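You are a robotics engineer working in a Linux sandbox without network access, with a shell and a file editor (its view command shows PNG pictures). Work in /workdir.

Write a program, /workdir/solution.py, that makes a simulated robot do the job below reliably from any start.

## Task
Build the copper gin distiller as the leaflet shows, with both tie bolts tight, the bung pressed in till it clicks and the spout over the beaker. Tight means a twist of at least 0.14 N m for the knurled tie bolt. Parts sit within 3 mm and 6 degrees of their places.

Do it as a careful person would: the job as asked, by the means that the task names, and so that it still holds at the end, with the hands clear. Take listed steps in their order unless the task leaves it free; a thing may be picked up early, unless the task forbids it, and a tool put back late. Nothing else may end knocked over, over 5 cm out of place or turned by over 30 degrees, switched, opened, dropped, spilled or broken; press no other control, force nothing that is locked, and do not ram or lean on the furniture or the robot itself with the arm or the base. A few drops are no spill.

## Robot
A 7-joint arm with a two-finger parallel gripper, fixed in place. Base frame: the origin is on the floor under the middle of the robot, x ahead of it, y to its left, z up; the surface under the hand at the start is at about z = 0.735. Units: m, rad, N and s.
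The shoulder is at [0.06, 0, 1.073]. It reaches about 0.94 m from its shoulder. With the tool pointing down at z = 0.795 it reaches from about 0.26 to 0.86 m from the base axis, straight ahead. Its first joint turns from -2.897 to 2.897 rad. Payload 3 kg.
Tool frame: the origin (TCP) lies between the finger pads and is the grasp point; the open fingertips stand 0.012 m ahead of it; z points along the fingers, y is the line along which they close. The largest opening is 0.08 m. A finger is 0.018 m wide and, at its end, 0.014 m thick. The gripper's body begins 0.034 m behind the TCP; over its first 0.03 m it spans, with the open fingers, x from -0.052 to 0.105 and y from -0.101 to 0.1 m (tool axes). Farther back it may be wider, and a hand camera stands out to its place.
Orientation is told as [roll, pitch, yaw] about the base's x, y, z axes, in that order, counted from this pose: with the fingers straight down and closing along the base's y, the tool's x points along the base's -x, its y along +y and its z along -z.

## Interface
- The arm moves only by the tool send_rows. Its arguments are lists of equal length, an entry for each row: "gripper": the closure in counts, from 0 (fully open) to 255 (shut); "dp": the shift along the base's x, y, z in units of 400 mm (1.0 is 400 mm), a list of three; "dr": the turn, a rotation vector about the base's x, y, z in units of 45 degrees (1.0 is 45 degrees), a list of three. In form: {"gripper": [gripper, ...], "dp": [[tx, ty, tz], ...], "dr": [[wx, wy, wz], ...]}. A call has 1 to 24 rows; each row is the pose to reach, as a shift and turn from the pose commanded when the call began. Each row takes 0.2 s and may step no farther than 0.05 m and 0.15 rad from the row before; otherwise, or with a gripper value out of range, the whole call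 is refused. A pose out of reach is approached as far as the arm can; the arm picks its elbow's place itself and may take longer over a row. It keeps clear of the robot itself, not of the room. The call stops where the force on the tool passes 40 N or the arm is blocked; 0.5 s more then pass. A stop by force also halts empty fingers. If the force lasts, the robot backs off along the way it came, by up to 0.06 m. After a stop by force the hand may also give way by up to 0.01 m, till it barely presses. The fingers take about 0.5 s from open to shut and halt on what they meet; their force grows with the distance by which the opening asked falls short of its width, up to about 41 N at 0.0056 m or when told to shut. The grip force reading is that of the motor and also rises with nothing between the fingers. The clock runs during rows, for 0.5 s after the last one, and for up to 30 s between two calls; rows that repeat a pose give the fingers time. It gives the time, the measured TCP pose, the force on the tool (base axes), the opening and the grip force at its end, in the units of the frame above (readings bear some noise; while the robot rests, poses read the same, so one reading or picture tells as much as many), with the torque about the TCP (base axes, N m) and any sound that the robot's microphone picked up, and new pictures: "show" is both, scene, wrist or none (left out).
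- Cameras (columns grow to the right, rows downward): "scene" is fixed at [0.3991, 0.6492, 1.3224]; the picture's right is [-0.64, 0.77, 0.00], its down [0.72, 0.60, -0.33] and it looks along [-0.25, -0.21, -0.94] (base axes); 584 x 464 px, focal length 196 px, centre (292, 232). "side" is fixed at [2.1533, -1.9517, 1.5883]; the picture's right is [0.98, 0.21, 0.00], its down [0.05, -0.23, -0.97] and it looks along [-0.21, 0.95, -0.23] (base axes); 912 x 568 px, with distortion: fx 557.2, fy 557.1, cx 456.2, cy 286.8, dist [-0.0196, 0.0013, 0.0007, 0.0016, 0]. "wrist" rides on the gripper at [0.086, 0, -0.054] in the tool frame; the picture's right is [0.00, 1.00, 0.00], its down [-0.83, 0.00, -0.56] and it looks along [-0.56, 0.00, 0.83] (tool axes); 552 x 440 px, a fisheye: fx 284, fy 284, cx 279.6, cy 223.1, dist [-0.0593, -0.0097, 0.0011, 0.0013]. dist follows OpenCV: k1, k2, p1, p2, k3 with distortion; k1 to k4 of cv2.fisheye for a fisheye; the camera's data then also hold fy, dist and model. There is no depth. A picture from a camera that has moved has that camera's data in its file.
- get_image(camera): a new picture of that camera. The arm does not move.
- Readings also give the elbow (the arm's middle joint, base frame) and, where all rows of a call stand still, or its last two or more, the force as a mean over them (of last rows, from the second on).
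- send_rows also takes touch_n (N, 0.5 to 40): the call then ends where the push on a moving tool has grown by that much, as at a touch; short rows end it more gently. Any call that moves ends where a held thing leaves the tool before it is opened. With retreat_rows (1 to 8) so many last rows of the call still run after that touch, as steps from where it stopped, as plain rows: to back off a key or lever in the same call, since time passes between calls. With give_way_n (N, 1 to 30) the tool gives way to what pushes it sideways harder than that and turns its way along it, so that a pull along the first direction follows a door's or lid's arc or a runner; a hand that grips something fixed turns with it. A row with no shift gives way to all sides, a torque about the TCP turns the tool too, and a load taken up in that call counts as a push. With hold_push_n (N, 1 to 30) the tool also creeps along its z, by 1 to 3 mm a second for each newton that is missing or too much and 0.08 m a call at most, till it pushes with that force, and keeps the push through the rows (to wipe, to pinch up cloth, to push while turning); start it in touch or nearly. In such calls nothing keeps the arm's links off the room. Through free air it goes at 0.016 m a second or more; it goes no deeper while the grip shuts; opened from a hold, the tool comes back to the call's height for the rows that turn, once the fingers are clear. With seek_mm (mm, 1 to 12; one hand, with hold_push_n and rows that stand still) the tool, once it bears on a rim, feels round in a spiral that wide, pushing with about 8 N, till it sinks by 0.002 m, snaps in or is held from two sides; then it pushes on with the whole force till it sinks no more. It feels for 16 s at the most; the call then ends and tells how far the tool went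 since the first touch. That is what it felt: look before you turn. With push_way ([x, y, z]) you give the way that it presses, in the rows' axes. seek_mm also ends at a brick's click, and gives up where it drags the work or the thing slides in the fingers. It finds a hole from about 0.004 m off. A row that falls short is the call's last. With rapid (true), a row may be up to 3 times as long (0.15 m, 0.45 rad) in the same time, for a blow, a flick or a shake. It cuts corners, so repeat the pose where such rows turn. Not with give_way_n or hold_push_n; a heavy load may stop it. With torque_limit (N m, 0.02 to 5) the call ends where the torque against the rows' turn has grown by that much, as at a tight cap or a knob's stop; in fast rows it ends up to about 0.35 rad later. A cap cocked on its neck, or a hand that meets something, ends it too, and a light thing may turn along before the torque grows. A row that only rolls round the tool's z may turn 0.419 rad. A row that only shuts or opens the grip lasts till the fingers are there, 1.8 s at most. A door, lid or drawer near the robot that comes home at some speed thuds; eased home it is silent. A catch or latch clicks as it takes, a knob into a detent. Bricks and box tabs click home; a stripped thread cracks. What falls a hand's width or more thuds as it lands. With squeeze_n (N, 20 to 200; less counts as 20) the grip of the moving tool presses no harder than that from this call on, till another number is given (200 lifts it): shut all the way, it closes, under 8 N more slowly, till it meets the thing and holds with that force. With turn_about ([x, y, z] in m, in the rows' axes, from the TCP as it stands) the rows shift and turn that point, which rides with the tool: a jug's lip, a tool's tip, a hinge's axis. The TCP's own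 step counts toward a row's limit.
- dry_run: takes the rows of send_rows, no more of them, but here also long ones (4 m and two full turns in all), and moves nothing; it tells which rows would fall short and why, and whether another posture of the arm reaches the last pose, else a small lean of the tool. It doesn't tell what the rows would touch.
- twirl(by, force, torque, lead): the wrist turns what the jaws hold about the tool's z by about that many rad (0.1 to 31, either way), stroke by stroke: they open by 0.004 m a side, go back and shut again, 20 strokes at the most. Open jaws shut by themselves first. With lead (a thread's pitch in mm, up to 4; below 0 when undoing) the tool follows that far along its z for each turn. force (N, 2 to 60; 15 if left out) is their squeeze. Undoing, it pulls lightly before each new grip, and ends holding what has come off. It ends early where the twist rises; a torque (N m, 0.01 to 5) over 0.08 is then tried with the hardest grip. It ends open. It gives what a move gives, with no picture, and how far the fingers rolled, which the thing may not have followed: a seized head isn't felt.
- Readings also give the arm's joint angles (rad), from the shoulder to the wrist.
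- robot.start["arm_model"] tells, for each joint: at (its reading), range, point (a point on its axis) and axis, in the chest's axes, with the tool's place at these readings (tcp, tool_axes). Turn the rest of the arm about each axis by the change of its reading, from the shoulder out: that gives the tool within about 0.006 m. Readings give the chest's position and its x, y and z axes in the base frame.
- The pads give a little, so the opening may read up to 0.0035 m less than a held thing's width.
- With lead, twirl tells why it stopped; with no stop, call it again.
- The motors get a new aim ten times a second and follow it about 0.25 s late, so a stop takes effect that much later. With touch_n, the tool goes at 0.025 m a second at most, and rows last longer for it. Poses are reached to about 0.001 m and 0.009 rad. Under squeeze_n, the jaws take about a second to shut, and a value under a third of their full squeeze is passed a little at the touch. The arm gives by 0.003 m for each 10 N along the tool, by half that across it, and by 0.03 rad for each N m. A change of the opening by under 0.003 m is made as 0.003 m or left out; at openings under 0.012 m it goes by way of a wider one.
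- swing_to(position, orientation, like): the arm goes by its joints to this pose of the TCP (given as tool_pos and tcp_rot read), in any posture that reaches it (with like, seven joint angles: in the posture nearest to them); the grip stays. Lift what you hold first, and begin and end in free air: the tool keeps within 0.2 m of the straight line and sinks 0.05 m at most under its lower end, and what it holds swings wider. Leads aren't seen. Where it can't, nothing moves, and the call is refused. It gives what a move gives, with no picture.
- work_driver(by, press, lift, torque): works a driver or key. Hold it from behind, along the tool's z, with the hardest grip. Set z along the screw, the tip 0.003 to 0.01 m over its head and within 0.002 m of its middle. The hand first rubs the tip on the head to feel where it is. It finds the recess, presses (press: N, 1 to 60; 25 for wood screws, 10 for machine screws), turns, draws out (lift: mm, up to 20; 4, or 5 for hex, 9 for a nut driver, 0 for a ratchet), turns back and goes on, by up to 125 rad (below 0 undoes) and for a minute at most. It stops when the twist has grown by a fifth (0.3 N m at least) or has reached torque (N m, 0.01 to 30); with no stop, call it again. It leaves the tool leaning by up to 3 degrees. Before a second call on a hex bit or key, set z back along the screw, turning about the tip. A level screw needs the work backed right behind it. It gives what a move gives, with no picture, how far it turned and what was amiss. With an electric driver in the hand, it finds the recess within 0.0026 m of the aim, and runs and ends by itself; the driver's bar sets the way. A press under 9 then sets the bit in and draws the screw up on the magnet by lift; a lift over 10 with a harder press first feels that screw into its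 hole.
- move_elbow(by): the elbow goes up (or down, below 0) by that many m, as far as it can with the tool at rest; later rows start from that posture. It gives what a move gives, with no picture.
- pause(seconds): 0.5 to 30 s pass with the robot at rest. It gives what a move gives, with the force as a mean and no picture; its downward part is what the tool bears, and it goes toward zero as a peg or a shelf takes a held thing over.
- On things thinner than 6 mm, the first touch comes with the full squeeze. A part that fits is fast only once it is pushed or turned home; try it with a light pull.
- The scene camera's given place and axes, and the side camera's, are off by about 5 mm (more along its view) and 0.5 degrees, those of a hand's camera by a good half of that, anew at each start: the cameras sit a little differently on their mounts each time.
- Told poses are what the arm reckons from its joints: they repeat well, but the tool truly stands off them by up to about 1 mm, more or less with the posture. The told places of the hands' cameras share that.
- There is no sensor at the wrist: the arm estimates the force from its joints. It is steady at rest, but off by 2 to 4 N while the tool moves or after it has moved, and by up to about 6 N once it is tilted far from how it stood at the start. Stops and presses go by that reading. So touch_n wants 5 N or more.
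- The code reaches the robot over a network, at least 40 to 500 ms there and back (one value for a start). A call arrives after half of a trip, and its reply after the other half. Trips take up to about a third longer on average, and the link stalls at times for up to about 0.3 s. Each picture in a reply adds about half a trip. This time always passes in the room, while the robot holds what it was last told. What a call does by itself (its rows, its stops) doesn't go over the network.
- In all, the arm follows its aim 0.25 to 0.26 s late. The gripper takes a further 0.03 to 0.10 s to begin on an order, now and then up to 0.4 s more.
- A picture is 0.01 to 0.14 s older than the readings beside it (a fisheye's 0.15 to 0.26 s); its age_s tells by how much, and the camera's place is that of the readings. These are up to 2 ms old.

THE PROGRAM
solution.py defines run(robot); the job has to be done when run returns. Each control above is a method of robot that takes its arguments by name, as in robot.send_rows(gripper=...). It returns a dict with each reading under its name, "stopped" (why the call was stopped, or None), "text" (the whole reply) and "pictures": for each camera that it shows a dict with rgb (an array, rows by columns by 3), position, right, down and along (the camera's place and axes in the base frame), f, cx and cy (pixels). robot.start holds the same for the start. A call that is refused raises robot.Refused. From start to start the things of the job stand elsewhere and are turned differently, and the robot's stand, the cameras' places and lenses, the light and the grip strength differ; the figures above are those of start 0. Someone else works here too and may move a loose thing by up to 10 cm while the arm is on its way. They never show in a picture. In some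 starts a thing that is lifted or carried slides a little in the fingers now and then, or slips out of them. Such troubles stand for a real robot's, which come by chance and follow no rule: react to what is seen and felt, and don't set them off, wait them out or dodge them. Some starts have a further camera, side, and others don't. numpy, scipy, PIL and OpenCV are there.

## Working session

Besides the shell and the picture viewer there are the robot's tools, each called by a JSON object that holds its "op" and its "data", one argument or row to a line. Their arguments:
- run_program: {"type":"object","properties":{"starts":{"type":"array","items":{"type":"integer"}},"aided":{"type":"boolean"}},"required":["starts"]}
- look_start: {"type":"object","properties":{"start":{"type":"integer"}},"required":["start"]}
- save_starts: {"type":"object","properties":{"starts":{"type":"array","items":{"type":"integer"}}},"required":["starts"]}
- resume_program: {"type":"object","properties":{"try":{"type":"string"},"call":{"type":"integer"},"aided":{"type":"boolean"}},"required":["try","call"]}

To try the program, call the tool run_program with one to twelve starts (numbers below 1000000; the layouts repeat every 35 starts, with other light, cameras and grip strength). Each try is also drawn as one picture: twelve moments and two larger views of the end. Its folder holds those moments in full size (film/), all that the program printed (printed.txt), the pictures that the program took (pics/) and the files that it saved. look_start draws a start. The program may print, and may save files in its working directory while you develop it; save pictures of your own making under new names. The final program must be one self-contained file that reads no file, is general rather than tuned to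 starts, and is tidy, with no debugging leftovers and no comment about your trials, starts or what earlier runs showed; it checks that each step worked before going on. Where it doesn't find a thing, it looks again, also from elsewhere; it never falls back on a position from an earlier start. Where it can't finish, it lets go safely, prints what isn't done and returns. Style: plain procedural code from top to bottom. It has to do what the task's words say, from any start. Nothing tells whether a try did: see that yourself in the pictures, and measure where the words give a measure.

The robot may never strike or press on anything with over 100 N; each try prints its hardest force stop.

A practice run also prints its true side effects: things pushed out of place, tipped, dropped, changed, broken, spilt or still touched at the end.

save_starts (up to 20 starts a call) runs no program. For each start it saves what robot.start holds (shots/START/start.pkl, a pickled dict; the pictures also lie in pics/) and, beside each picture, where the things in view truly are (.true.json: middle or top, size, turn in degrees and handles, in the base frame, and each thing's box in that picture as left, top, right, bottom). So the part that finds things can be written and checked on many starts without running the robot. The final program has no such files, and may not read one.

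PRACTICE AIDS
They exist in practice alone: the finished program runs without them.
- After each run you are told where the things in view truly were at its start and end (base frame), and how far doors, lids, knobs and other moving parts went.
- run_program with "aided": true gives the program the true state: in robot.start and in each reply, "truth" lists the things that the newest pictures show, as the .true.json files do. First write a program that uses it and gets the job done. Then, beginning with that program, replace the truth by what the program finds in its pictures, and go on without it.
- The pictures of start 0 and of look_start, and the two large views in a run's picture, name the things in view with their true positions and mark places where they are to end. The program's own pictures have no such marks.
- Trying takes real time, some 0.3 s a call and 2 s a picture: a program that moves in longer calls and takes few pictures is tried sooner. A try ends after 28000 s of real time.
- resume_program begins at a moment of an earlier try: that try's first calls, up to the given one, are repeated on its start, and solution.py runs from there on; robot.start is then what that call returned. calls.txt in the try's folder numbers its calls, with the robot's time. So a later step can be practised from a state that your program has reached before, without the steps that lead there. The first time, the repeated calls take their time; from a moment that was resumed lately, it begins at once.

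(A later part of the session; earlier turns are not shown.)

```bash
cd /workdir/dev; cat head.py m1_arm.py m2_plan.py
```

```text
"""Builds the copper gin distiller with the hand camera alone.

Each part has a simple shape model, whose outline is matched to the pictures: to find the part, to see how it sits in the
fingers, and to check that it is in its seat. A part that was moved, slipped out or sits badly is found and fitted anew.
"""
from functools import lru_cache
from itertools import product

import cv2
import numpy as np
from scipy.spatial import cKDTree
from scipy.spatial.transform import Rotation


# ---------------------------------------------------------------- the arm

ARM = {}


def learn_arm(start):
    model = start['arm_model']
    chest = pose(start['chest position'], np.array(start['chest axes']).T)
    tool = pose(model['tcp'], Rotation.from_matrix(np.array(model['tool_axes']).T).as_matrix())
    ARM.update(at=np.array(model['at']), limits=np.array(model['range']), tool=chest @ tool,
               points=carry(chest, model['point']), axes=unit(model['axis']) @ chest[:3, :3].T)


def arm_frames(q):
    """For rows of joint angles: the tool's poses, and the points and axes of the joints."""
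    spins = turn((ARM['axes'] * (q - ARM['at'])[..., None]).reshape(-1, 3)).reshape(-1, 7, 3, 3)
    T = np.tile(np.eye(4), (len(q), 1, 1))
    points, axes = np.zeros((2, len(q), 7, 3))
    for i, point in enumerate(ARM['points']):
        points[:, i], axes[:, i] = T[:, :3, :3] @ point + T[:, :3, 3], T[:, :3, :3] @ ARM['axes'][i]
        T[:, :3, :3] = T[:, :3, :3] @ spins[:, i]
        T[:, :3, 3] = points[:, i] - T[:, :3, :3] @ point
    return T @ ARM['tool'], points, axes


def postures(goals, near=None):
    """Elbow-up joint angles for tool poses, and how awkward each is (infinite where it is out of reach)."""
    goals = np.asarray(goals)
    bearing = np.arctan2(goals[:, 1, 3], goals[:, 0, 3] - ARM['points'][0, 0])
    roll = wrap(bearing - np.arctan2(-goals[:, 0, 1], goals[:, 1, 1]) + 0.785) - 0.785
    q = np.tile([0, 0.3, 0.05, 2.0, 0, 0.9, 0], (len(goals), 1))
    q[:, 0], q[:, 6] = bearing, roll
    if near is not None:
        q[:] = near
    rest, stiff = q * (near is not None), np.array([0, 0, 0.006, 0, 0.001, 0, 0])
    low, high = ARM['limits'][:, 0] + [0.1, 0.1, 0.1, 0.4, 0.1, 0.1, 0.1], ARM['limits'][:, 1] - 0.06
    for _ in range(40):
        tools, points, axes = arm_frames(q)
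        twist = Rotation.from_matrix(goals[:, :3, :3] @ tools[:, :3, :3].transpose(0, 2, 1)).as_rotvec()
        miss = np.hstack([goals[:, :3, 3] - tools[:, :3, 3], 0.3 * twist])
        J = np.concatenate([np.cross(axes, tools[:, None, :3, 3] - points), 0.3 * axes], 2)
        excess = np.clip(q, low, high) - q
        damping = 3e-4 + stiff ** 2 + (excess != 0)
        pull = (J @ miss[..., None])[..., 0] + stiff ** 2 * (rest - q) + excess
        step = np.linalg.solve(J @ J.transpose(0, 2, 1) + damping[:, None] * np.eye(7), pull[..., None])[..., 0]
        q += step / np.maximum(1, np.abs(step).max(1, keepdims=True) / 0.35)
    cramped = np.maximum(0, 0.2 - np.minimum(q - low, high - q))
    awkward = 1.5 * q[:, 2] ** 2 + 0.3 * q[:, 4] ** 2 + 12 * (cramped ** 2).sum(1)
    return q, np.where(np.linalg.norm(miss, axis=1) < 0.001, awkward, np.inf)


def note(reply):
    rotation = Rotation.from_euler('xyz', reply['tcp_rot']).as_matrix() @ DOWNWARD
    STATE.update(tool=pose(reply['tool_pos'], rotation), gap=reply['finger_gap'], q=np.array(reply['joint angles']))
    return reply


def counts(opening):
    return int(np.clip(round(255 * (1 - opening / 0.08)), 0, 255))


def follow(robot, path, **options):
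    """Take the tool through a row of poses; the last reply tells whether something stopped it."""
    for poses in np.array_split(path, (len(path) + 19) // 20):
        shifts = poses[:, :3, 3] - STATE['tool'][:3, 3]
        twists = Rotation.from_matrix(poses[:, :3, :3] @ STATE['tool'][:3, :3].T).as_rotvec()
        try:
            reply = note(robot.send_rows(gripper=[STATE['grip']] * len(poses), dp=(shifts / 0.4).tolist(),
                                         dr=(twists / (np.pi / 4)).tolist(), **options))
        except robot.Refused:
            return {'stopped': 'refused'}
        if reply['stopped'] or 'out of reach' in reply['text']:
            return {**reply, 'stopped': reply['stopped'] or 'out of reach'}
    return reply


def move(robot, goal, stride=0.04, rest=0, **options):
    """Take the tool straight to the goal, by rows of that stride, and let it rest there for some more."""
    start = STATE['tool']
    shift, twist = goal[:3, 3] - start[:3, 3], Rotation.from_matrix(goal[:3, :3] @ start[:3, :3].T).as_rotvec()
    rows = int(max(np.linalg.norm(shift) / stride, np.linalg.norm(twist) / min(0.13, 15 * stride))) + 1
    shares = np.minimum(1, np.arange(1, rows + rest + 1) / rows)[:, None]
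    return follow(robot, pose(start[:3, 3] + shares * shift, turn(shares * twist) @ start[:3, :3]), **options)


def set_jaws(robot, opening, rows=1, **options):
    STATE['grip'] = counts(opening)
    return note(robot.send_rows(gripper=[STATE['grip']] * rows, dp=[[0, 0, 0]] * rows, dr=[[0, 0, 0]] * rows, **options))


def swing(robot, goal, q):
    """Go by the joints to a pose, in the posture nearest to q; False if the robot refuses."""
    angles = Rotation.from_matrix(goal[:3, :3] @ DOWNWARD).as_euler('xyz')
    try:
        return not note(robot.swing_to(position=goal[:3, 3].tolist(), orientation=angles.tolist(), like=q.tolist()))['stopped']
    except robot.Refused:
        return False


def snap(robot):
    return make_view(robot.get_image(camera='wrist')['pictures']['wrist'], STATE['gap'])


def leaning(yaw, lean):
    """The tool's axes when it is turned by yaw and leans about its closing line, the fingers away from the camera."""
    return turn_z(yaw) @ turn(np.multiply.outer(lean, [0.0, -1.0, 0.0])) @ DOWNWARD


# ---------------------------------------------------------------- keeping clear

HAND = np.array([[(-0.025, -0.104, -0.17), (0.025, 0.104, -0.034)], [(-0.033, -0.07, -0.17), (0.033, 0.07, -0.05)],
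                 [(-0.052, -0.025, -0.1), (0.106, 0.025, -0.036)], [(-0.047, -0.047, -0.29), (0.047, 0.047, -0.09)]])
FINGER = np.array([[(-0.01, 0, -0.012), (0.01, 0.0145, 0.012)], [(-0.0105, 0, -0.024), (0.0105, 0.022, -0.008)],
                   [(-0.0105, 0, -0.036), (0.0105, 0.028, -0.02)]])
MARGIN = 0.025


def thin(points, cell):
    points = points[np.argsort(-points[:, 2])]
    return points[np.unique(np.floor(points / cell).astype(int) @ [1, 2000, 4000000], return_index=True)[1]]


def cloud(things):
    return np.vstack([carry(thing['T'], SHAPES[thing['kind']]['hull']) for thing in things])


def others(*left_out):
    return [thing for thing in THINGS if not any(thing is other for other in left_out)]


def box_distance(boxes, tools, points):
    """For each tool pose, the distance from boxes in its axes (and their mirror images) to the nearest point."""
    out = np.ones(len(tools))
    for some in np.array_split(np.arange(len(tools)), len(tools) * len(points) // 200000 + 1):
        local = (tools[some, :3, :3].transpose(0, 2, 1) @ (points.T - tools[some, :3, 3:])).astype(np.float32)
        local[:, 1] = np.abs(local[:, 1])
        for low, high in boxes[..., None].astype(np.float32):
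            beyond = np.maximum(np.maximum(low - local, local - high), 0)
            out[some] = np.minimum(out[some], np.sqrt((beyond * beyond).sum(1).min(1, initial=1)))
    return out


def corners(boxes):
    points = np.vstack([lattice(*box.T) for box in boxes])
    return np.vstack([points, points * [1, -1, 1]])


def hand_room(tools, opening, points):
    """For tool poses: how far the fingers stay from the points and from the ground, and the hand from both."""
    fingers, centre = FINGER + [0, opening / 2, 0], tools[:, :3, 3].mean(0)
    far = np.linalg.norm(points - centre, axis=1) - np.linalg.norm(tools[:, :3, 3] - centre, axis=1).max()
    return (box_distance(fingers, tools, thin(points[far < 0.09], 0.003)), height_over_ground(tools, corners(fingers)),
            np.minimum(box_distance(HAND, tools, thin(points[far < 0.31], 0.007)), height_over_ground(tools, corners(HAND))))


def arm_room(q, tree):
    """For rows of joint angles: how far the forearm, which bulges to one side, stays from things and from the ground."""
    _, joints, axes = arm_frames(q)
    forearm = np.linspace(joints[:, 3], joints[:, 5], 7, axis=1)
    balls = np.concatenate([forearm, forearm[:, 3:] + 0.06 * axes[:, 5:6]], 1)
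    return np.minimum(tree.query(balls)[0], balls[..., 2] - STATE['mat'][2, 3]).min(1) - 0.07


def room_at(q, held=None, cruising=True):
    """For rows of joint angles, the least room that arm, hand and a held thing have. Cruising, they also keep
    over the height of tall parts whose place isn't known."""
    points, tools = thin(cloud(others(held) + STATE['guessed']), 0.007), arm_frames(q)[0]
    tree = cKDTree(points)
    fingers, tips, hand = hand_room(tools, STATE['gap'], points)
    floor = 0.175 * bool(cruising and {'bolt', 'condenser'} & set(missing()))
    room = [arm_room(q, tree), fingers, tips - floor, hand]
    if held:
        load = thin(carry(held['hold'], SHAPES[held['kind']]['hull']), 0.008)
        places = (tools[:, :3, :3] @ load.T + tools[:, :3, 3:]).transpose(0, 2, 1)
        room += [height_over_ground(tools, load) - floor, tree.query(places, distance_upper_bound=0.05)[0].min(1)]
    return np.min(room, 0)


def perches(T, held, leeway=0):
    """Ways up from T into free air, one for each height, that swerve in or out as far as the arm and things nearby
    need: each as its poses and the joint angles at its top. So many of the first steps may be beyond the usual postures."""
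    cells = np.array([(level, side) for level in range(14) for side in range(-8, 9) if abs(side) <= level])
    goals = shifted(T, cells @ [0.03 * UP, 0.018 * unit((T[:3, 3] - ARM['points'][0]) * [1, 1, 0])])
    q, cost = postures(goals)
    reached = np.isfinite(cost)
    cost[~reached & (cells[:, 0] <= leeway)] = 30
    room = room_at(q, held, False)
    cost = 0.3 * cost + 5 * ramp(room, 0.015, 0) ** 2 + np.where((room > 0.005) | (cells[:, 1] == 0), 0, np.inf)
    ways, best = {0: (0, [0])}, [[0]]
    for level in range(1, 14):
        ways = {side: min((total + cost[k] + 0.12 * abs(side - below), way + [k])
                          for below, (total, way) in ways.items() if abs(side - below) <= 1)
                for k, (height, side) in enumerate(cells) if height == level}
        best += [way for total, way in [min(ways.values())] if np.isfinite(total) and reached[way[-1]]]
    tops = [way[-1] for way in best]
    return [(goals[way], q[way[-1]]) for way, room in zip(best, room_at(q[tops], held)) if room > MARGIN]


def cruise(robot, path, q, held):
    """Follow poses through free air. Where the arm's own choice of posture ends at a joint's limit, or strays far from
    the planned angles q, it goes on to those by its joints. False if it did not get there."""
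    stopped = follow(robot, path)['stopped']
    if stopped == 'out of reach' or not stopped and np.abs(STATE['q'] - q).max() > 0.4:
        if room_at(np.linspace(STATE['q'], q, 12), held, False).min() > 0.015 and swing(robot, path[-1], q):
            return True
    return not stopped


def travel(robot, goal, held=None):
    """Bring the tool to the goal, as low over the things in between as is safe. False if it did not get there."""
    ups = perches(STATE['tool'], held) or perches(STATE['tool'], held, 4)
    routes = [(up, down, q1) for (up, _), (down, q1) in product(ups, perches(goal, held))]
    tops = np.array([(up[-1, 2, 3], down[-1, 2, 3]) for up, down, _ in routes]).reshape(-1, 2)
    for k in np.argsort(tops.max(1) + 0.4 * tops.sum(1)):
        up, down, q1 = routes[k]
        q = np.linspace(postures(up[-1:], STATE['q'])[0][0], q1, 400)
        tools = arm_frames(q)[0]
        strides = np.maximum(np.linalg.norm(np.diff(tools[:, :3, 3], axis=0), axis=1) / 0.038,
                             np.linalg.norm(np.diff(tools[:, :3, :3], axis=0), axis=(1, 2)) / 0.17)
        rows = np.r_[np.flatnonzero(np.diff(np.cumsum(strides).astype(int))), -1]
        if all(room_at(some, held).min() > MARGIN for some in (q[rows[::-3]], np.linspace(q[0], q1, 2 * len(rows) + 1))):
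            break
    else:
        return False
    legs = [(up[1:], q[0])] + [(tools[some], q[some[-1]]) for some in np.array_split(rows, (len(rows) + 13) // 14)]
    legs.append((np.vstack([down[::-1], [goal, goal]]), postures(goal[None], q1)[0][0]))
    return all(cruise(robot, path, planned, held) for path, planned in legs if len(path))


# ---------------------------------------------------------------- choosing a grip

# Where a part can be gripped: its width there, the height of the fingertips on it, and how far off its axis (mm).
GRIPS = dict(beaker=[(42, 34), (42, 43), (42, 12)], thermometer=[(30, 23), (30, 26)], bung=[(22.8, 13.5), (22.8, 9)],
             plate=[(10.5, 15), (58, 0)], cap=[(22, 2.5), (22, 5), (22, -2)], glass=[(55, 10), (55, 18), (55, 2)],
             chamber=[(58, 20), (58, 28), (58, 8)], basket=[(44, 20), (44, 6)], head=[(20.6, 32.5), (58, 0)], bolt=[(22, 157.5), (22, 152)],
             condenser=[(20.6, 161), (38, 132), (38, 85)], pipe=[(11.8, 42), (11.8, 15.5, -62.5), (11.8, 15.5, 62.5)])
UNSTEADY = ('thermometer', 'bolt', 'condenser', 'pipe')
SPARE, STANDOFF, LEANS, CROSSWISE = 0.011, 0.07, np.radians(np.arange(-75, 56, 5)), np.radians(-75)


def backed(tools, distance):
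    return shifted(tools, -distance * tools[..., :3, 2])


def grip_on(tips, lean, yaw):
    """The tool in a part's axes: astride its axis, leaning, with the fingertips' lowest corner at the given height."""
    R = leaning(yaw, lean)
    lowest = (lattice([-0.01, 0.01], [0], [-0.009, 0.012]) @ R[2]).min()
    pad = R @ [-0.004 * np.clip(2 * R[2, 0], -1, 1), 0, 0.006]
    return pose([-pad[0], -pad[1], tips - lowest], R)


def strain(tools, clear_of, openings, points):
    """What speaks against tool poses: little room there or on the way in, an awkward arm, and a like grip that has failed."""
    cost = np.where(height_over_ground(tools, corners(HAND)) > 0.004, 0, np.inf)
    clear_of = np.broadcast_to(clear_of, (len(tools), 3))
    for opening in np.unique(openings):
        for share in (0, 0.3, 0.65):
            live = np.flatnonzero(np.isfinite(cost) & (openings == opening))
            if len(live):
                fingers, tips, hand = hand_room(shifted(tools[live], share * clear_of[live]), opening, points)
                tight = 4 * ramp(fingers, 0.009, 0) ** 2 + 4 * ramp(hand, 0.022, 0) ** 2 + 2 * ramp(tips, 0.002, 0) ** 2
                cost[live] = np.maximum(cost[live], np.where((fingers > 0.0005) & (tips > 0.0005) & (hand > 0.004), tight, np.inf))
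    for share in (0, 1):
        live = np.flatnonzero(np.isfinite(cost))
        if len(live):
            q, awkward = postures(shifted(tools[live], share * clear_of[live]))
            cost[live] += 0.5 * awkward + np.where(arm_room(q, cKDTree(thin(points, 0.01))) > 0.01, 0, np.inf)
    for T in STATE['failed']:
        cost += 6 * ramp(np.linalg.norm((tools - T) * [1, 1, 1, 25], axis=(1, 2)), 1, 0.3)
    return cost


def clear_of_itself(kind, grips, widths, spare):
    """Which grips, with the fingers open by so much more on each side, leave the part itself untouched."""
    own = thin(SHAPES[kind]['hull'], 0.003)
    clear = box_distance(HAND, grips, own) > 0.006
    for width in np.unique(widths):
        clear[widths == width] &= box_distance(FINGER + [0, width / 2 + spare, 0], grips[widths == width], own) > 0
    return clear


def ways_to_take(thing, points, sides):
    """Grips on a thing, a row for each place and lean with a column for each side: the tool's poses in the thing's axes,
    the widths, and what speaks against each. The camera should see the condenser's spout and a fallen bolt's tip;
    a fallen condenser would swing in the fingers, and has to be stood up first."""
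    kind, T = thing['kind'], thing['T']
    level = np.arctan2(T[2, 1], T[2, 0]) if kind in ROUND else 0
    yaws, grips, widths, cost = level + np.arange(sides) * 2 * np.pi / sides, [], [], []
    for rank, (width, tips, *aside) in enumerate(GRIPS[kind]):
        for lean, shallow in lattice(np.radians(np.arange(-170, 181, 10 if sides < 30 else 5)), [0, 0.004][:1 + int(T[2, 2] < 0.8)]):
            row = shifted(backed(pose(rotation=turn_z(yaws)) @ grip_on(tips / 1000, lean, 0), shallow), [sum(aside) / 1000, 0, 0])
            dislike = 1.5 * np.arccos(np.clip(-(T @ row)[:, 2, 2], -1, 1)) ** 2 + 0.12 * rank + 150 * shallow
            dislike += 0.3 * lean ** 2 + 2 * (abs(width - GRIPS[kind][0][0]) > 1 or len(aside))
            dislike += 1.5 * ramp(row[:, 1, 0], 0.4, 0.9) * (kind == 'condenser')
            dislike += min(7, 900 * (lean - CROSSWISE) ** 2) * (kind == 'bolt' and T[2, 2] < 0.8)
            if kind == 'pipe':
                dislike[np.arange(sides) % (sides // 2) != sides // 4 * len(aside)] = np.inf
            grips, widths, cost = grips + [row], widths + [[width / 1000] * sides], cost + [dislike]
    grips, widths, cost = np.array(grips), np.array(widths), np.array(cost)
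    cost[((T @ grips)[..., 2, 2] > -0.3) | (kind == 'condenser' and T[2, 2] < 0.8)] = np.inf
    cost += 40 * np.linalg.norm((middle(kind, T) - (T @ grips)[..., :3, 3])[..., :2], axis=-1) * (T[2, 2] < 0.8)
    live = np.isfinite(cost)
    cost[live] += np.where(clear_of_itself(kind, grips[live], widths[live], 0.0022), 0, np.inf)
    live = np.isfinite(cost)
    picks = T @ grips[live]
    cost[live] += strain(picks, -STANDOFF * picks[:, :3, 2], widths[live] + SPARE, points)
    return grips, widths, cost


def choose_grip(thing, seat):
    """The best grip with which a thing can be taken and seated, as (cost, tool in the thing's axes, width)."""
    kind, points = thing['kind'], cloud(others(thing))
    for sides in (24, 72):
        grips, widths, taking = ways_to_take(thing, points, sides)
        live, giving = np.isfinite(taking).any(1), np.full(taking.shape, np.inf)
        places = (seat @ grips[live]).reshape(-1, 4, 4)
        giving[live] = strain(places, 0.05 * UP, widths[live].ravel() + 0.008, points).reshape(-1, sides)
        turns = range(0, sides, 1 if kind in ROUND else sides if kind == 'condenser' else sides // 2)
        cost = taking + np.min([np.roll(giving, k, 1) for k in turns], 0)
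        if cost.min() < 7:
            break
    best = np.unravel_index(cost.argmin(), cost.shape)
    return cost[best], grips[best], widths[best]


def nips(thing):
    """Lines through a thing, as it lies, that are about level and meet its skin squarely at both ends: rows of their
    middles, headings, slopes and lengths."""
    skin, T = SHAPES[thing['kind']]['skin'], thing['T']
    skin = skin[np.abs(skin[:, 3:6] @ T[2, :3]) < 0.56]
    places, normals = carry(T, skin[:, :3]), skin[:, 3:6] @ T[:3, :3].T
    i, j = np.nonzero(normals @ normals.T < -0.95)
    spans, ways = places[i] - places[j], unit(normals[i] - normals[j])
    ways = unit(ways * np.where(np.abs(ways[:, 2:]) < 0.35, [1, 1, 0], 1))
    widths = (spans * ways).sum(1)
    found = np.c_[(places[i] + places[j]) / 2, np.arctan2(ways[:, 1], ways[:, 0]), np.arcsin(ways[:, 2]), np.round(widths * 500) / 500]
    found = found[(widths > 0.004) & (widths < 0.062) & (np.linalg.norm(spans - ways * widths[:, None], axis=1) < 0.0035)]
    return found[np.unique(np.round(found / [0.006, 0.006, 0.006, 0.25, 0.5, 0.01]), axis=0, return_index=True)[1]]


def releases(kind, holds):
    """For a part's poses in the tool (rows) and the hand's leans (columns): how far it would drop when let go as low as the
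    hand can get, and what speaks against that. It should end upright, or else on its side, but not upside down again."""
    ups, hull = leaning(0, LEANS)[:, 2], spread(SHAPES[kind]['hull'][::-1], 100)
    part = (ups @ holds[:, :3, :3] @ hull.T).min(-1) + holds[:, :3, 3] @ ups.T
    fall = np.maximum(0, part - np.minimum((ups @ corners(HAND).T).min(1) - 0.008, (ups @ corners(FINGER).T).min(1) - 0.003))
    tilt = angle_between(holds[:, None, :3, 2], ups)
    ill = np.where((tilt > 0.15) & (kind in UNSTEADY) | (kind == 'bolt'), 2.5 + np.abs(tilt - 1.4), tilt)
    return fall, 100 * fall + 3 * ill + 15 * np.maximum(0, tilt - (1.2 if kind in ('plate', 'head') else 1.65)) + LEANS ** 2


def choose_pinch(thing, *ignored):
    """The best grip with which a thing can at least be moved, and turned toward upright: as from choose_grip."""
    kind, T, lines = thing['kind'], thing['T'], nips(thing)
    if kind == 'bolt':
        lines = lines[carry(inverse(T), lines[:, :3])[:, 2] > 0.11]
    if not len(lines):
        return np.inf, None, 0
    ways = lattice(np.radians([-55, -45, -35, -20, 0, 15, 25, 35]), [0, -0.006, 0.006], [0.002, 0.006, 0.01])
    lines = spread(lines, 250) if len(lines) > 250 else lines
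    (*places, yaws, slopes, widths), (leans, asides, depths) = np.repeat(lines, len(ways), 0).T, np.tile(ways, (len(lines), 1)).T
    R = turn_z(yaws - np.pi / 2) @ turn(np.outer(slopes, [1, 0, 0])) @ leaning(0, leans)
    tools = pose(np.transpose(places), R) @ pose(np.c_[asides, 0 * asides, -depths])
    grips = inverse(T) @ tools
    cost = 40 * np.linalg.norm((middle(kind, T) - tools[:, :3, 3])[:, :2], axis=1) + leans ** 2 + 8 * slopes ** 2
    cost += np.where(clear_of_itself(kind, grips, widths, 0.0045), 3e4 * asides ** 2 + 2e4 * depths ** 2, np.inf)
    live = np.isfinite(cost)
    cost[live] += releases(kind, inverse(grips[live]))[1].min(1)
    cost[live] += strain(tools[live], -STANDOFF * tools[live, :3, 2], widths[live] + SPARE, cloud(others(thing, *ignored)))
    return cost.min(), grips[cost.argmin()], widths[cost.argmin()]


def choose_nudge(thing):
    """A stroke of the shut fingertips that pushes a thing toward free room within easy reach, as the tool's poses at
    its start and at its end; None if there is none."""
    own, points, centre = cloud([thing]), cloud(others(thing)), middle(thing['kind'], thing['T'])
    which, gaps, angles, yaws, leans = lattice(range(20), [16, 24], range(0, 360, 22), range(0, 360, 45), [-50, -40, -20, 0]).T
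    ways, R = turn_z(np.radians(angles))[:, :, 0], leaning(np.radians(angles + yaws), np.radians(leans))
    touched = spread(thin(own, 0.01), 20)[which]
    starts = pose(touched - gaps[:, None] / 1000 * ways - 0.012 * R[:, :, 2], R)
    path = shifted(starts, np.multiply.outer([0, 0.035, 0.07], ways))
    path[..., 2, 3] += 0.002 - np.min([height_over_ground(tools, corners(FINGER)) for tools in path], 0)
    ends = spread(own, 30) + 0.06 * ways[:, None]
    cost = 8 * ramp(cKDTree(points).query(ends)[0], 0.13, 0).mean(1) + 20 * np.abs(np.linalg.norm(ends.mean(1)[:, :2], axis=1) - 0.56)
    cost += 30 * np.abs(np.cross(ways, touched - centre)[:, 2]) + np.radians(leans) ** 2
    cost[(box_distance(FINGER, path[0], thin(own, 0.003)) < 0.003) | (touched[:, 2] < path[0, :, 2, 3] - 0.01)] = np.inf
    for tools, obstacles in zip(path, (np.vstack([points, own]), points, points)):
        live = np.isfinite(cost)
        cost[live] += 0.3 * strain(tools[live], -STANDOFF * tools[live, :3, 2], 0, obstacles)
    return path[::2, cost.argmin()] if np.isfinite(cost.min()) else None


def choose_release(thing):
    """The tool's pose for putting the held part on a free place of the mat, turned as well as the hand can, and so that it
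    won't roll off; None if there is none."""
    kind, points = thing['kind'], cloud(others(thing))
    spots = carry(STATE['mat'], lattice(np.arange(-0.3, 0.41, 0.035), np.arange(-0.16, -0.05, 0.035), [0]))
    tree = cKDTree(points[:, :2])
    room = np.minimum(tree.query(spots[:, :2])[0], size_of(kind) + 0.09)
    far = np.abs(np.linalg.norm(spots[:, :2], axis=1) - 0.56)
    spots = spots[np.argsort(0.03 * np.linalg.norm(spots - STATE['tool'][:3, 3], axis=1) + 0.15 * far - room)[:16:2]]
    (falls,), (ills,) = releases(kind, thing['hold'][None])
    which, yaws, leans = lattice(range(len(spots)), range(0, 360, 30), range(len(LEANS))).T
    rotations = leaning(heading(STATE['mat']) + np.radians(yaws), LEANS[leans]) @ thing['hold'][:3, :3]
    parts = resting(kind, spots[which] + (0.001 + falls[leans, None]) * UP, rotations)
    tools, hull = parts @ inverse(thing['hold']), spread(SHAPES[kind]['hull'], 60)
    room = tree.query((parts[:, :2, :3] @ hull.T + parts[:, :2, 3:]).transpose(0, 2, 1))[0].min(1)
    cost = ills[leans] + np.cos(np.radians(yaws)) ** 2 + 0.1 * which + 12 * ramp(room, 0.04, 0) ** 2
    cost += strain(tools, -0.05 * tools[:, :3, 2], thing['width'] + 0.008, points)
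    return tools[cost.argmin()] if np.isfinite(cost.min()) else None
```

```bash
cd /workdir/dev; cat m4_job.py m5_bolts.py
```

```text
# ---------------------------------------------------------------- taking and placing

SQUEEZE = 30
# The leaflet's steps: the part, what takes it, its seat on that, how deep it goes in, and how far it stays proud (mm).
TIER = [('cap', 'plate', (0, 0, 13), 10.7), ('glass', 'plate', (0, 0, 9), 4)]
STEPS = [('beaker', 'base', (*RING, 14), 4), ('thermometer', 'base', (*WELL, 78), 24), ('bung', 'base', (*PORT, 79.8), 12, 7),
         ('plate', 'base', (0, 0, 84.2), 4), *TIER, ('plate', 'glass', (0, 0, 24.1), 4), *TIER, ('plate', 'glass', (0, 0, 24.1), 4), *TIER,
         ('chamber', 'glass', (0, 0, 24.1), 4), ('basket', 'chamber', (0, 0, 8), 32, 14), ('head', 'chamber', (0, 0, 36), 4),
         *[('bolt', 'base head', (*nut, 77), 152, 8.5) for nut in NUTS],
         ('condenser', 'base', (*POST, 89.2), 21), ('pipe', 'head condenser', (0, 0, 31), 13)]


def centred(kind, hold):
    """A part's pose in the tool's axes once the pads have closed on it."""
    x, _, z = inverse(hold)[:3, 3]
    point, line = np.array([0, 0, z]), hold[:3, 2]
    if kind == 'pipe':
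        point, line = (point + [np.copysign(0.0625, x), 0, 0], line) if abs(x) > 0.03 else ([0, 0, 0.0515], hold[:3, 0])
    R = turn_between(line, line * [1, 0, 1]) @ hold[:3, :3]
    return pose(carry(hold, point) * [1, 0, 1] - R @ point, R)


def holds(thing):
    return abs(STATE['gap'] - thing['width'] + 0.0005) < 0.0035


def take(robot, thing, grip, direct):
    """Pick a part up, to seat it directly or only to move it; False if it is no longer there or the fingers missed it."""
    opening = thing['width'] + SPARE
    set_jaws(robot, opening)
    if not travel(robot, backed(thing['T'] @ grip, STANDOFF)):
        STATE['failed'].append(thing['T'] @ grip)
        return False
    if not confirm(thing, snap(robot)):
        return False
    move(robot, backed(thing['T'] @ grip, 0.03), 0.02)
    if not move(robot, thing['T'] @ grip, 0.005, 1, touch_n=8)['stopped']:
        if confirm(thing, snap(robot)) and np.linalg.norm((thing['T'] @ grip - STATE['tool'])[:3, 3]) > 0.0008:
            move(robot, thing['T'] @ grip, 0.002, 1, touch_n=8)
        thing.update(hold=inverse(STATE['tool']) @ thing['T'], doubt=thing['T'][2, 2] < 0.8)
        set_jaws(robot, 0, 2, squeeze_n=SQUEEZE)
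        if direct:
            thing['hold'] = centred(thing['kind'], thing['hold'])
        else:
            thing['width'] = max(STATE['gap'], 0.006)
        lift = 0.025 * UP
        if thing['T'][2, 2] > 0.97:
            lift = thing['T'][:3, 2] * (thing.get('sunk', 0.05 if thing['kind'] == 'bolt' else 0.015) + 0.01)
        if holds(thing) and not move(robot, shifted(STATE['tool'], lift), 0.008)['stopped']:
            return True
        set_jaws(robot, opening)
    STATE['failed'].append(thing['T'] @ grip)
    move(robot, backed(STATE['tool'], STANDOFF), 0.02)
    return False


def gauge_hold(thing, view, doubt):
    """Measure how the part sits in the fingers, where it may have slid down or swung. In doubt, the view counts for more.
    False if the view doesn't show it about there."""
    kind, tool = thing['kind'], STATE['tool']
    T, axes = tool @ thing['hold'], tool[:3, :3]
    lever = middle(kind, T) - tool[:3, 3]
    moves = np.block([[axes, np.cross(axes.T, lever).T], [np.zeros((3, 3)), axes]])
    slide = np.r_[axes @ (axes[2] * [1, 0, 1]), 0, 0, 0] * 0.002
    spin = np.r_[np.cross(T[:3, 2], lever), T[:3, 2]] * 0.03 * (kind in ('head', 'condenser', 'pipe'))
    shift = 0.0006 if doubt else 0.00015
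    swing = (0.002 if doubt or kind in ('pipe', 'condenser') else 0.0002) / max(0.03, np.linalg.norm(lever))
    roll = (0.1 if doubt else 0.03) if kind == 'pipe' else 0.005
    loose = np.c_[moves * [shift, 0.0004, shift, roll, swing, 0.005], slide, spin]
    if kind == 'bolt':
        kind, loose = 'knob', np.c_[np.r_[axes * shift, np.zeros((3, 3))], slide]
    thing['score'], T = refit(kind, T, [view], loose, [(other['kind'], other['T']) for other in built()], 1.04 if doubt else 1.2)
    if thing['score'] < (0.18 if doubt else 0.28):
        return False
    if kind == 'condenser':
        T = align_spout(T, [view])
    thing.update(T=T, hold=inverse(tool) @ T, doubt=False)
    return True


def gauge_still(view, supports, held=None):
    """Measure, from the arm's present posture, where the still is and where the parts are that take the next one."""
    def screens(thing):
        return [(other['kind'], other['T']) for other in built() + [held] if other and other is not thing]
    base = built()[0]
    T = fit('base', base['T'], [view], (0.001, 0.001, 0.0007, 0, 0, 0.001), (3, 2, 2), screens(base))
    score, pushed = refit('base', T, [view], np.diag([0.004, 0.004, 0.0005, 0, 0, 0.05]), screens(base))
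    if score > 0.12 + judge('base', T, [view], 0, screens(base)):
        report('PUSHED', score, dict(T=pushed))
        T = pushed
    change = T @ inverse(base['T'])
    for thing in built():
        thing['T'] = change @ thing['T']
    for thing in supports:
        if thing is not base:
            freedom = (0.0006, 0.0006, 0.0002, 0, 0, 0.01 * (thing['kind'] not in ROUND))
            thing['T'] = fit(thing['kind'], thing['T'], [view], freedom, (3, 2, 2), screens(thing))


def seat_of(step):
    """Where a step's part belongs, going by the latest poses of what takes it."""
    base, supports = built()[0]['T'], [thing['T'] for thing in step['on']]
    place, R = supports[0][:3, 3] + base[:3, :3] @ step['at'], base[:3, :3]
    if step['kind'] in ('plate', 'glass', 'chamber', 'head'):
        inward = (base[:3, 3] - place) * [1, 1, 0]
        place += inward * min(0.8, 0.0009 / (np.linalg.norm(inward) + 1e-9))
    if step['kind'] == 'bolt' and len(supports) > 1:
        ears = carry(supports[1], [(x / 1000, y / 1000, 0.01) for x, y in NUTS])
        R = turn_between(UP, ears[np.linalg.norm(ears - place, axis=1).argmin()] - place) @ R
    if step['kind'] == 'pipe':
        span = (supports[1] - supports[0])[:3, 3] * [1, 1, 0]
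        place, R = place + span / 2, turn_z(np.arctan2(span[1], span[0]))
    return pose(place, R @ turn_z(step['spin']))


def rest_of(step):
    """Where a step's part is to be let go."""
    return shifted(seat_of(step), step['proud'] * UP)


def over_seat(thing, step):
    return np.linalg.norm((thing['T'] - seat_of(step))[:2, 3]) < 0.02


def tool_at(thing, step, height, aside=(0, 0)):
    """The tool's pose when the held part is so high over its seat and so far aside. A bolt pivots in the head's ear."""
    lean = turn_between(UP, [-aside[0], -aside[1], 0.15 - height]) if step['depth'] - height > 0.1 else np.eye(3)
    return seat_of(step) @ pose([*aside, height], lean) @ inverse(thing['hold'])


def choose_spin(thing, step):
    """Turn the seat about its axis, as far as the part allows, to suit the hand and the arm. False if no way fits."""
    kind = thing['kind']
    spins = np.arange(0, 2 * np.pi, np.pi / 36 if kind in ROUND else 2 * np.pi if kind == 'condenser' else np.pi)
    tools = seat_of({**step, 'spin': 0}) @ pose(step['proud'] * UP, turn_z(spins)) @ inverse(thing['hold'])
    cost = strain(tools, (step['depth'] + 0.025) * UP, thing['width'] + 0.008, cloud(others(thing)))
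    cost += 0.05 * np.abs(postures(tools)[0] - STATE['q']).max(1)
    if step['depth'] > 0.1:
        cost -= 2 * tools[:, :3, 0] @ unit(built()[0]['T'][:3, :3] @ step['at'] * [1, 1, 0])
    step['spin'] = spins[cost.argmin()]
    return np.isfinite(cost.min())


def aim(robot, thing, step, height, aside=(0, 0), doubt=False):
    """Measure the held part and its seat anew, and bring it so high over the seat. False if that fails."""
    if not holds(thing):
        return False
    view = snap(robot)
    if not (gauge_hold(thing, view, doubt or thing['doubt']) or gauge_hold(thing, view, True)):
        return False
    gauge_still(view, step['on'], thing)
    return move(robot, tool_at(thing, step, height, aside), 0.005, 1, touch_n=8)['stopped'] != 'out of reach' and holds(thing)


def enter(robot, thing, step, mouth, enough, floor, bears=True):
    """Lower the held part from just over a hole's mouth toward the floor (heights over its seat), trying again in
    widening rings round it till the part gets low enough and, if it should, bears on something there."""
    rings = [turn_z(np.radians([0, 180, 60, 240, 120, 300]) + 0.5 * k)[:, :2, 0] * 0.0015 * (k + 1) for k in range(2)]
    in_vain = 0
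    for tries, aside in enumerate(np.vstack([np.zeros((2, 2)), *rings])):
        if in_vain == 2 or not aim(robot, thing, step, mouth + 0.002, aside, doubt=tries % 6 == 1):
            return False
        touched = move(robot, tool_at(thing, step, floor, aside), 0.0015, touch_n=6)['stopped']
        in_vain += not touched
        short = (STATE['tool'] @ thing['hold'] - seat_of(step))[2, 3]
        report(thing['kind'], 'short', short, bool(touched))
        if short < enough and (touched or not bears) or not holds(thing):
            return holds(thing)
        move(robot, shifted(STATE['tool'], (mouth + 0.004 - short) * UP), 0.004, 1)
    return False


def put(robot, thing, step):
    """Carry the held part to its seat and lower it in; there, turn the condenser's spout over the beaker once more.
    False if the part would not go in, or if it slipped out on the way."""
    kind, depth, proud = thing['kind'], step['depth'], step['proud']
    if not (choose_spin(thing, step) and travel(robot, tool_at(thing, step, depth + 0.025), thing)
            and aim(robot, thing, step, depth + 0.005)):
        return False
    if depth > 0.1:
        home = (enter(robot, thing, step, depth, depth - 0.009, depth - 0.012, False) and aim(robot, thing, step, 0.07)
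                and aim(robot, thing, step, 0.018) and enter(robot, thing, step, 0.0125, 0.011, 0.0025))
    elif kind in ('basket', 'bolt'):
        home = enter(robot, thing, step, depth, proud + 0.005, proud - 0.0015, False)
    else:
        home = enter(robot, thing, step, depth, proud + min(0.6 * (depth - proud), 0.005), proud - 0.006)
    if home and kind == 'condenser':
        aim(robot, thing, step, 0)
    if not home and holds(thing):
        move(robot, tool_at(thing, step, depth + 0.025), 0.008, touch_n=10)
    return home


def let_go(robot, thing, upward=False):
    thing['T'] = STATE['tool'] @ thing['hold']
    set_jaws(robot, thing['width'] + 0.008)
    move(robot, shifted(STATE['tool'], 0.04 * UP) if upward else backed(STATE['tool'], 0.05), 0.01, 1)


def set_down(robot, thing):
    """Put the held part on a free place; if it comes near upright there, then exactly so."""
    hull = SHAPES[thing['kind']]['hull']
    for _ in range(4):
        goal = choose_release(thing)
        if goal is None or STATE['gap'] < 0.002:
            break
        if travel(robot, shifted(goal, 0.04 * UP), thing):
            height = height_over_ground((goal @ thing['hold'])[None], hull)[0]
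            if gauge_hold(thing, snap(robot), True) and thing['T'][2, 2] > 0.96:
                goal = pose(goal[:3, 3], turn_between(thing['T'][:3, 2], UP) @ STATE['tool'][:3, :3])
                goal[2, 3] += height - height_over_ground((goal @ thing['hold'])[None], hull)[0]
                move(robot, shifted(goal, 0.02 * UP), 0.005, touch_n=8)
            move(robot, shifted(goal, -0.002 * UP), 0.003, 2, touch_n=6)
            break
        STATE['failed'].append(goal)
    report('set down', thing['kind'], goal is not None, dict(T=STATE['tool'] @ thing['hold']))
    let_go(robot, thing)


def offset(kind, T, seat):
    """How far the farthest point of a part is from where its seat would have it."""
    hull = SHAPES[kind]['hull']
    if kind in ROUND:
        seat = seat @ pose(rotation=turn_z(heading(inverse(seat) @ T)))
    seats = [seat, seat @ pose(rotation=turn_z(np.pi))][:1 + (kind in ('head', 'pipe'))]
    return min(np.linalg.norm(carry(T, hull) - carry(place, hull), axis=1).max() for place in seats)


def seated(robot, thing, step, views):
    """Whether the views show a part, which has left the fingers, in its seat; if so it counts to the still. A bolt also
    has to stand as low as in its nut, and the bung has to click home."""
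    kind, screens = thing['kind'], screens_for(thing)
    seat = shifted(seat_of(step), step['proud'] * (kind != 'basket') * UP)
    freedom = (0.001, 0.001, 0.002 if kind == 'bung' else 0.0002, 0, 0, 0.03 * (kind not in ROUND))
    start = pose([*thing['T'][:2, 3], seat[2, 3]], seat[:3, :3]) if offset(kind, thing['T'], seat) < 0.02 else seat
    sitting = refit(kind, start, views, np.diag(freedom), screens, 1.1)[1]
    if kind == 'condenser':
        sitting = align_spout(sitting, views)
    score = judge(kind, sitting, views, 0, screens)
    best, free = refit(kind, sitting, views, freedom_of(kind, sitting, 0.002, 0.04), screens)
    report(kind, 'placed', score, dict(T=sitting), 'free', best, dict(T=free), offset(kind, sitting, seat), offset(kind, free, seat))
    least, play = KIT[kind][3], 0.0055 if kind == 'pipe' else 0.0035
    if not (best > least and offset(kind, free, seat) < 0.8 * play or score > max(least, 0.8 * best) and offset(kind, sitting, seat) < play):
        return False
    THINGS[:] = others(thing) + [thing]
    thing.update(T=sitting, placed=True, views=[])
    if kind == 'bolt':
        thing['placed'] = 0.005 < (reach_knob(robot, thing) or 0) < 0.0103
    if kind == 'bung':
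        thing['placed'] = press_bung(robot, thing, step)
    return thing['placed']


def press_bung(robot, bung, step):
    """Press the bung home with the shut fingertips, harder each time, till it is heard or felt to have clicked."""
    tools = seat_of(step) @ pose([0, 0, 0.0257 + 0.012], [leaning(yaw, 0) for yaw in np.arange(0, 6.2, 0.26)])
    cost = strain(tools, 0.04 * UP, 0, cloud(others(bung))) + 0.3 * np.abs(postures(tools)[0] - STATE['q']).max(1)
    home = tools[cost.argmin()]
    set_jaws(robot, 0)
    if not travel(robot, shifted(home, 0.04 * UP)):
        return False
    for force in (20, 28, 36):
        move(robot, shifted(home, 0.012 * UP), 0.01)
        reply = move(robot, shifted(home, -0.014 * UP), 0.0014, touch_n=force)
        report('bung', (STATE['tool'] - home)[2, 3], reply.get('heard'))
        clicked = bool(reply.get('heard')) or abs((STATE['tool'] - home)[2, 3]) < 0.001
        if clicked:
            break
    move(robot, shifted(home, 0.04 * UP), 0.01)
    bung['T'] = seat_of(step)
    return clicked


def fit_part(robot, thing, step, grip, direct):
    """One try at a part. True if it sits in its seat; else its pose is the last one known, and the fingers are empty."""
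    if not take(robot, thing, grip, direct):
        return False
    step['misses'] = 0
    if direct and put(robot, thing, step):
        let_go(robot, thing, STATE['tool'][2, 2] < -0.7)
        return step['on'][0]['kind'] != 'sheath' and seated(robot, thing, step, [snap(robot)])
    set_jaws(robot, 0, 2)
    if STATE['gap'] > 0.002:
        set_down(robot, thing)
    else:
        report('LOST', thing['kind'], dict(T=STATE['tool'] @ thing['hold']))
        print(f"The {thing['kind']} slipped out of the fingers.")
        let_go(robot, thing)
    return False


def make_room(robot, thing, step):
    """Move off a loose part that keeps the hand from a thing, and find it again. False if there is none to move."""
    tree, choices = cKDTree(cloud([thing])), []
    for other in others(thing, *built()):
        distance = tree.query(cloud([other]))[0].min()
        if other['kind'] in KIT and distance < 0.12:
            cost, grip, other['width'] = choose_pinch(other)
            if np.isfinite(cost):
                choices.append((min(choose_pinch(thing, other)[0], 50) + 100 * distance, other, grip))
    if choices:
        _, other, grip = min(choices, key=lambda choice: choice[0])
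        report('make room', other['kind'])
        fit_part(robot, other, step, grip, False)
        THINGS[:] = others(other)
        look_for(robot, other['kind'], [other['T']])
    return bool(choices)


def nudge(robot, thing):
    """Push a part that the hand can't take a little way out into the open. False if the fingers can't get at it."""
    stroke = choose_nudge(thing)
    if stroke is None:
        return False
    set_jaws(robot, 0)
    STATE['failed'].append(stroke[0])
    if travel(robot, backed(stroke[0], STANDOFF)):
        if not move(robot, stroke[0], 0.005, touch_n=8)['stopped']:
            move(robot, stroke[1], 0.004, touch_n=10)
        move(robot, backed(STATE['tool'], STANDOFF), 0.02)
    report('nudged', thing['kind'], dict(T=stroke[0]), dict(T=stroke[1]))
    return True


def next_seat(thing, on, at, depth, proud=0):
    """The figures of the seat into which a part is to go. A stray bolt first goes back into a free holder,
    from where it can be taken end on and straight."""
    supports = [[other for other in built() if other['kind'] == name][-1] for name in on.split()]
    if thing and thing['kind'] == 'bolt' and holder_of('bolt', thing['T']) is None:
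        tree = cKDTree(cloud(others(thing)))
        holder = max(in_holders('bolt'), key=lambda T: tree.query(carry(T, 0.12 * UP))[0])
        supports, at, depth, proud = [dict(kind='sheath', T=holder)], (0, 0, 0), 50, 20
    return dict(on=supports, at=np.array(at) / 1000, depth=depth / 1000, proud=proud / 1000, spin=0)


def do_step(robot, kind, *figures):
    """Fit one part, finding and taking it anew where it was moved, fell or does not sit right. False if that keeps failing."""
    thing, step = None, dict(next_seat(None, *figures), kind=kind, misses=0)
    for _ in range(12):
        seat = rest_of(step)
        loose = [thing] if thing else [other for other in THINGS if other['kind'] == kind and not other.get('placed')]
        guesses = [seat]
        if loose:
            ways = [(choose_grip(other, rest_of({**step, **next_seat(other, *figures)})), other) for other in loose]
            (cost, grip, width), thing = min(ways, key=lambda way: way[0][0])
            direct = np.isfinite(cost) and step['misses'] % 3 < 2
            if not direct:
                cost, grip, width = choose_pinch(thing)
            if not np.isfinite(cost) and make_room(robot, thing, step):
                continue
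            thing['width'] = width
            step.update(next_seat(thing, *figures), misses=step['misses'] + 1)
            if not np.isfinite(cost):
                step['misses'] -= nudge(robot, thing)
            elif fit_part(robot, thing, step, grip, direct):
                return True
            step.update(next_seat(None, *figures))
            if over_seat(thing, step) and seated(robot, thing, step, look_round(robot, kind, seat)):
                return True
            THINGS[:], guesses = others(thing), [thing['T'], seat]
        print(f'Looking for the {kind} again.')
        thing = look_for(robot, kind, guesses)
        if not (thing or loose) or step['misses'] > 4:
            return False
        if thing and over_seat(thing, step):
            thing['sunk'] = step['depth']
            if seated(robot, thing, step, thing['views']):
                return True
    return False

# ---------------------------------------------------------------- the tie bolts

STROKE, PITCH, TIGHT, TOO_TIGHT = 1.4, 1.0, 0.16, 0.4
LEAD = PITCH / 1000 / (2 * np.pi)


def astride(bolt, roll, rise=0.0):
    """The tool with its fingers round a bolt's knob, rolled from where both are equally far from the dome."""
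    return shifted(grip_on(0.159, 0, bolt['yaw'] - roll), carry(bolt['T'], [0, 0, 0.16]) + (rise - 0.16) * UP)


def find_knob(robot, bolt, rise):
    """Measure a knob from both ends of a stroke. Gives how high it stands over the head's ear, or None."""
    head, views = [thing for thing in built() if thing['kind'] == 'head'][0], []
    for roll in (STROKE / 2, -STROKE / 2):
        move(robot, astride(bolt, roll, rise), 0.01, 2)
        views.append(snap(robot))
    score, bolt['T'] = refit('knob', bolt['T'], views, np.diag([0.001, 0.001, 0.0015, 0, 0, 0]))
    report('knob', score, bolt)
    return (bolt['T'] - head['T'])[2, 3] + 0.142 if score > 0.3 else None


def reach_knob(robot, bolt):
    """Bring the open fingers over a knob. Gives how high it stands over the head's ear, or None."""
    options = []
    for bolt['yaw'] in heading(built()[0]['T']) + np.array([0.5, -0.5]) * np.pi:
        q, awkward = postures([astride(bolt, 0)])
        options.append((awkward[0] + abs(q[0, 6] - ARM['limits'][6].mean()), bolt['yaw']))
    bolt['yaw'] = min(options)[1]
    set_jaws(robot, 0.035)
    return find_knob(robot, bolt, 0.025) if travel(robot, astride(bolt, 0, 0.04)) else None


def screw(robot, bolt, force, torques):
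    """Turn a bolt by a stroke for each of the torques, short enough to keep the fingers off the dome. Gives the knob's
    new height over the ear, or None, and whether the twist reached a torque."""
    felt = False
    for torque in torques:
        move(robot, astride(bolt, -STROKE / 2), 0.01, 2)
        reply = note(robot.twirl(by=STROKE, force=force, torque=torque, lead=PITCH))
        bolt['T'] = shifted(bolt['T'], -LEAD * reply['fingers rolled'] * UP)
        felt = felt or 'torque asked' in (reply['stopped'] or '')
    return find_knob(robot, bolt, 0), felt


def run_down(robot, bolt):
    """Turn a bolt till its knob is just over the ear, with a harder grip if it lags. False if it doesn't get near."""
    height = reach_knob(robot, bolt) and find_knob(robot, bolt, 0)
    for force in (15, 15, 15, 15, 30, 60, 60):
        if height and height > 0.0019:
            height, _ = screw(robot, bolt, force, [TOO_TIGHT] * min(11, round((height - 0.0015) / (STROKE * LEAD))))
    move(robot, shifted(STATE['tool'], 0.04 * UP), 0.01)
    report('run down', height, bolt)
    return height is not None and height < 0.004


def tighten(robot, bolt):
    """Turn a bolt on with the hardest grip. True if the twist is there and the knob sinks no more."""
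    before, after, felt = reach_knob(robot, bolt) and find_knob(robot, bolt, 0), None, False
    if before is not None:
        after, felt = screw(robot, bolt, 60, [TOO_TIGHT] * 3 + [TIGHT] * 2)
    move(robot, shifted(STATE['tool'], 0.04 * UP), 0.01)
    report('tighten', before, after, felt, bolt)
    return felt and after is not None and before - after < 0.0004


def fasten(robot):
    """Run both bolts down before either bears on the head, which it would tip; then tighten them by turns."""
    bolts = [thing for thing in built() if thing['kind'] == 'bolt']
    if not all(run_down(robot, bolt) or run_down(robot, bolt) for bolt in bolts[::-1]):
        return False
    for bolt in bolts:
        tighten(robot, bolt)
    for _ in range(4):
        bolts = [bolt for bolt in bolts if not tighten(robot, bolt)]
    return not bolts


def run(robot):
    learn_arm(robot.start)
    note(robot.start)
    STATE['grip'] = 0
    if not THINGS and not survey(robot):
        print('Not done: the still was not found, so nothing is built.')
        return
    for number, step in list(enumerate(STEPS))[len(built()) - 1:]:
        if step[0] == 'condenser' and not fasten(robot):
            print('Not done: the tie bolts are not both tight; the condenser and the pipe are not fitted.')
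            break
        if not do_step(robot, *step):
            print('Not done:', ', '.join(later[0] for later in STEPS[number:]) + '.')
            break
    else:
        print('The still is built.')
    move(robot, shifted(STATE['tool'], 0.06 * UP), 0.02)
```

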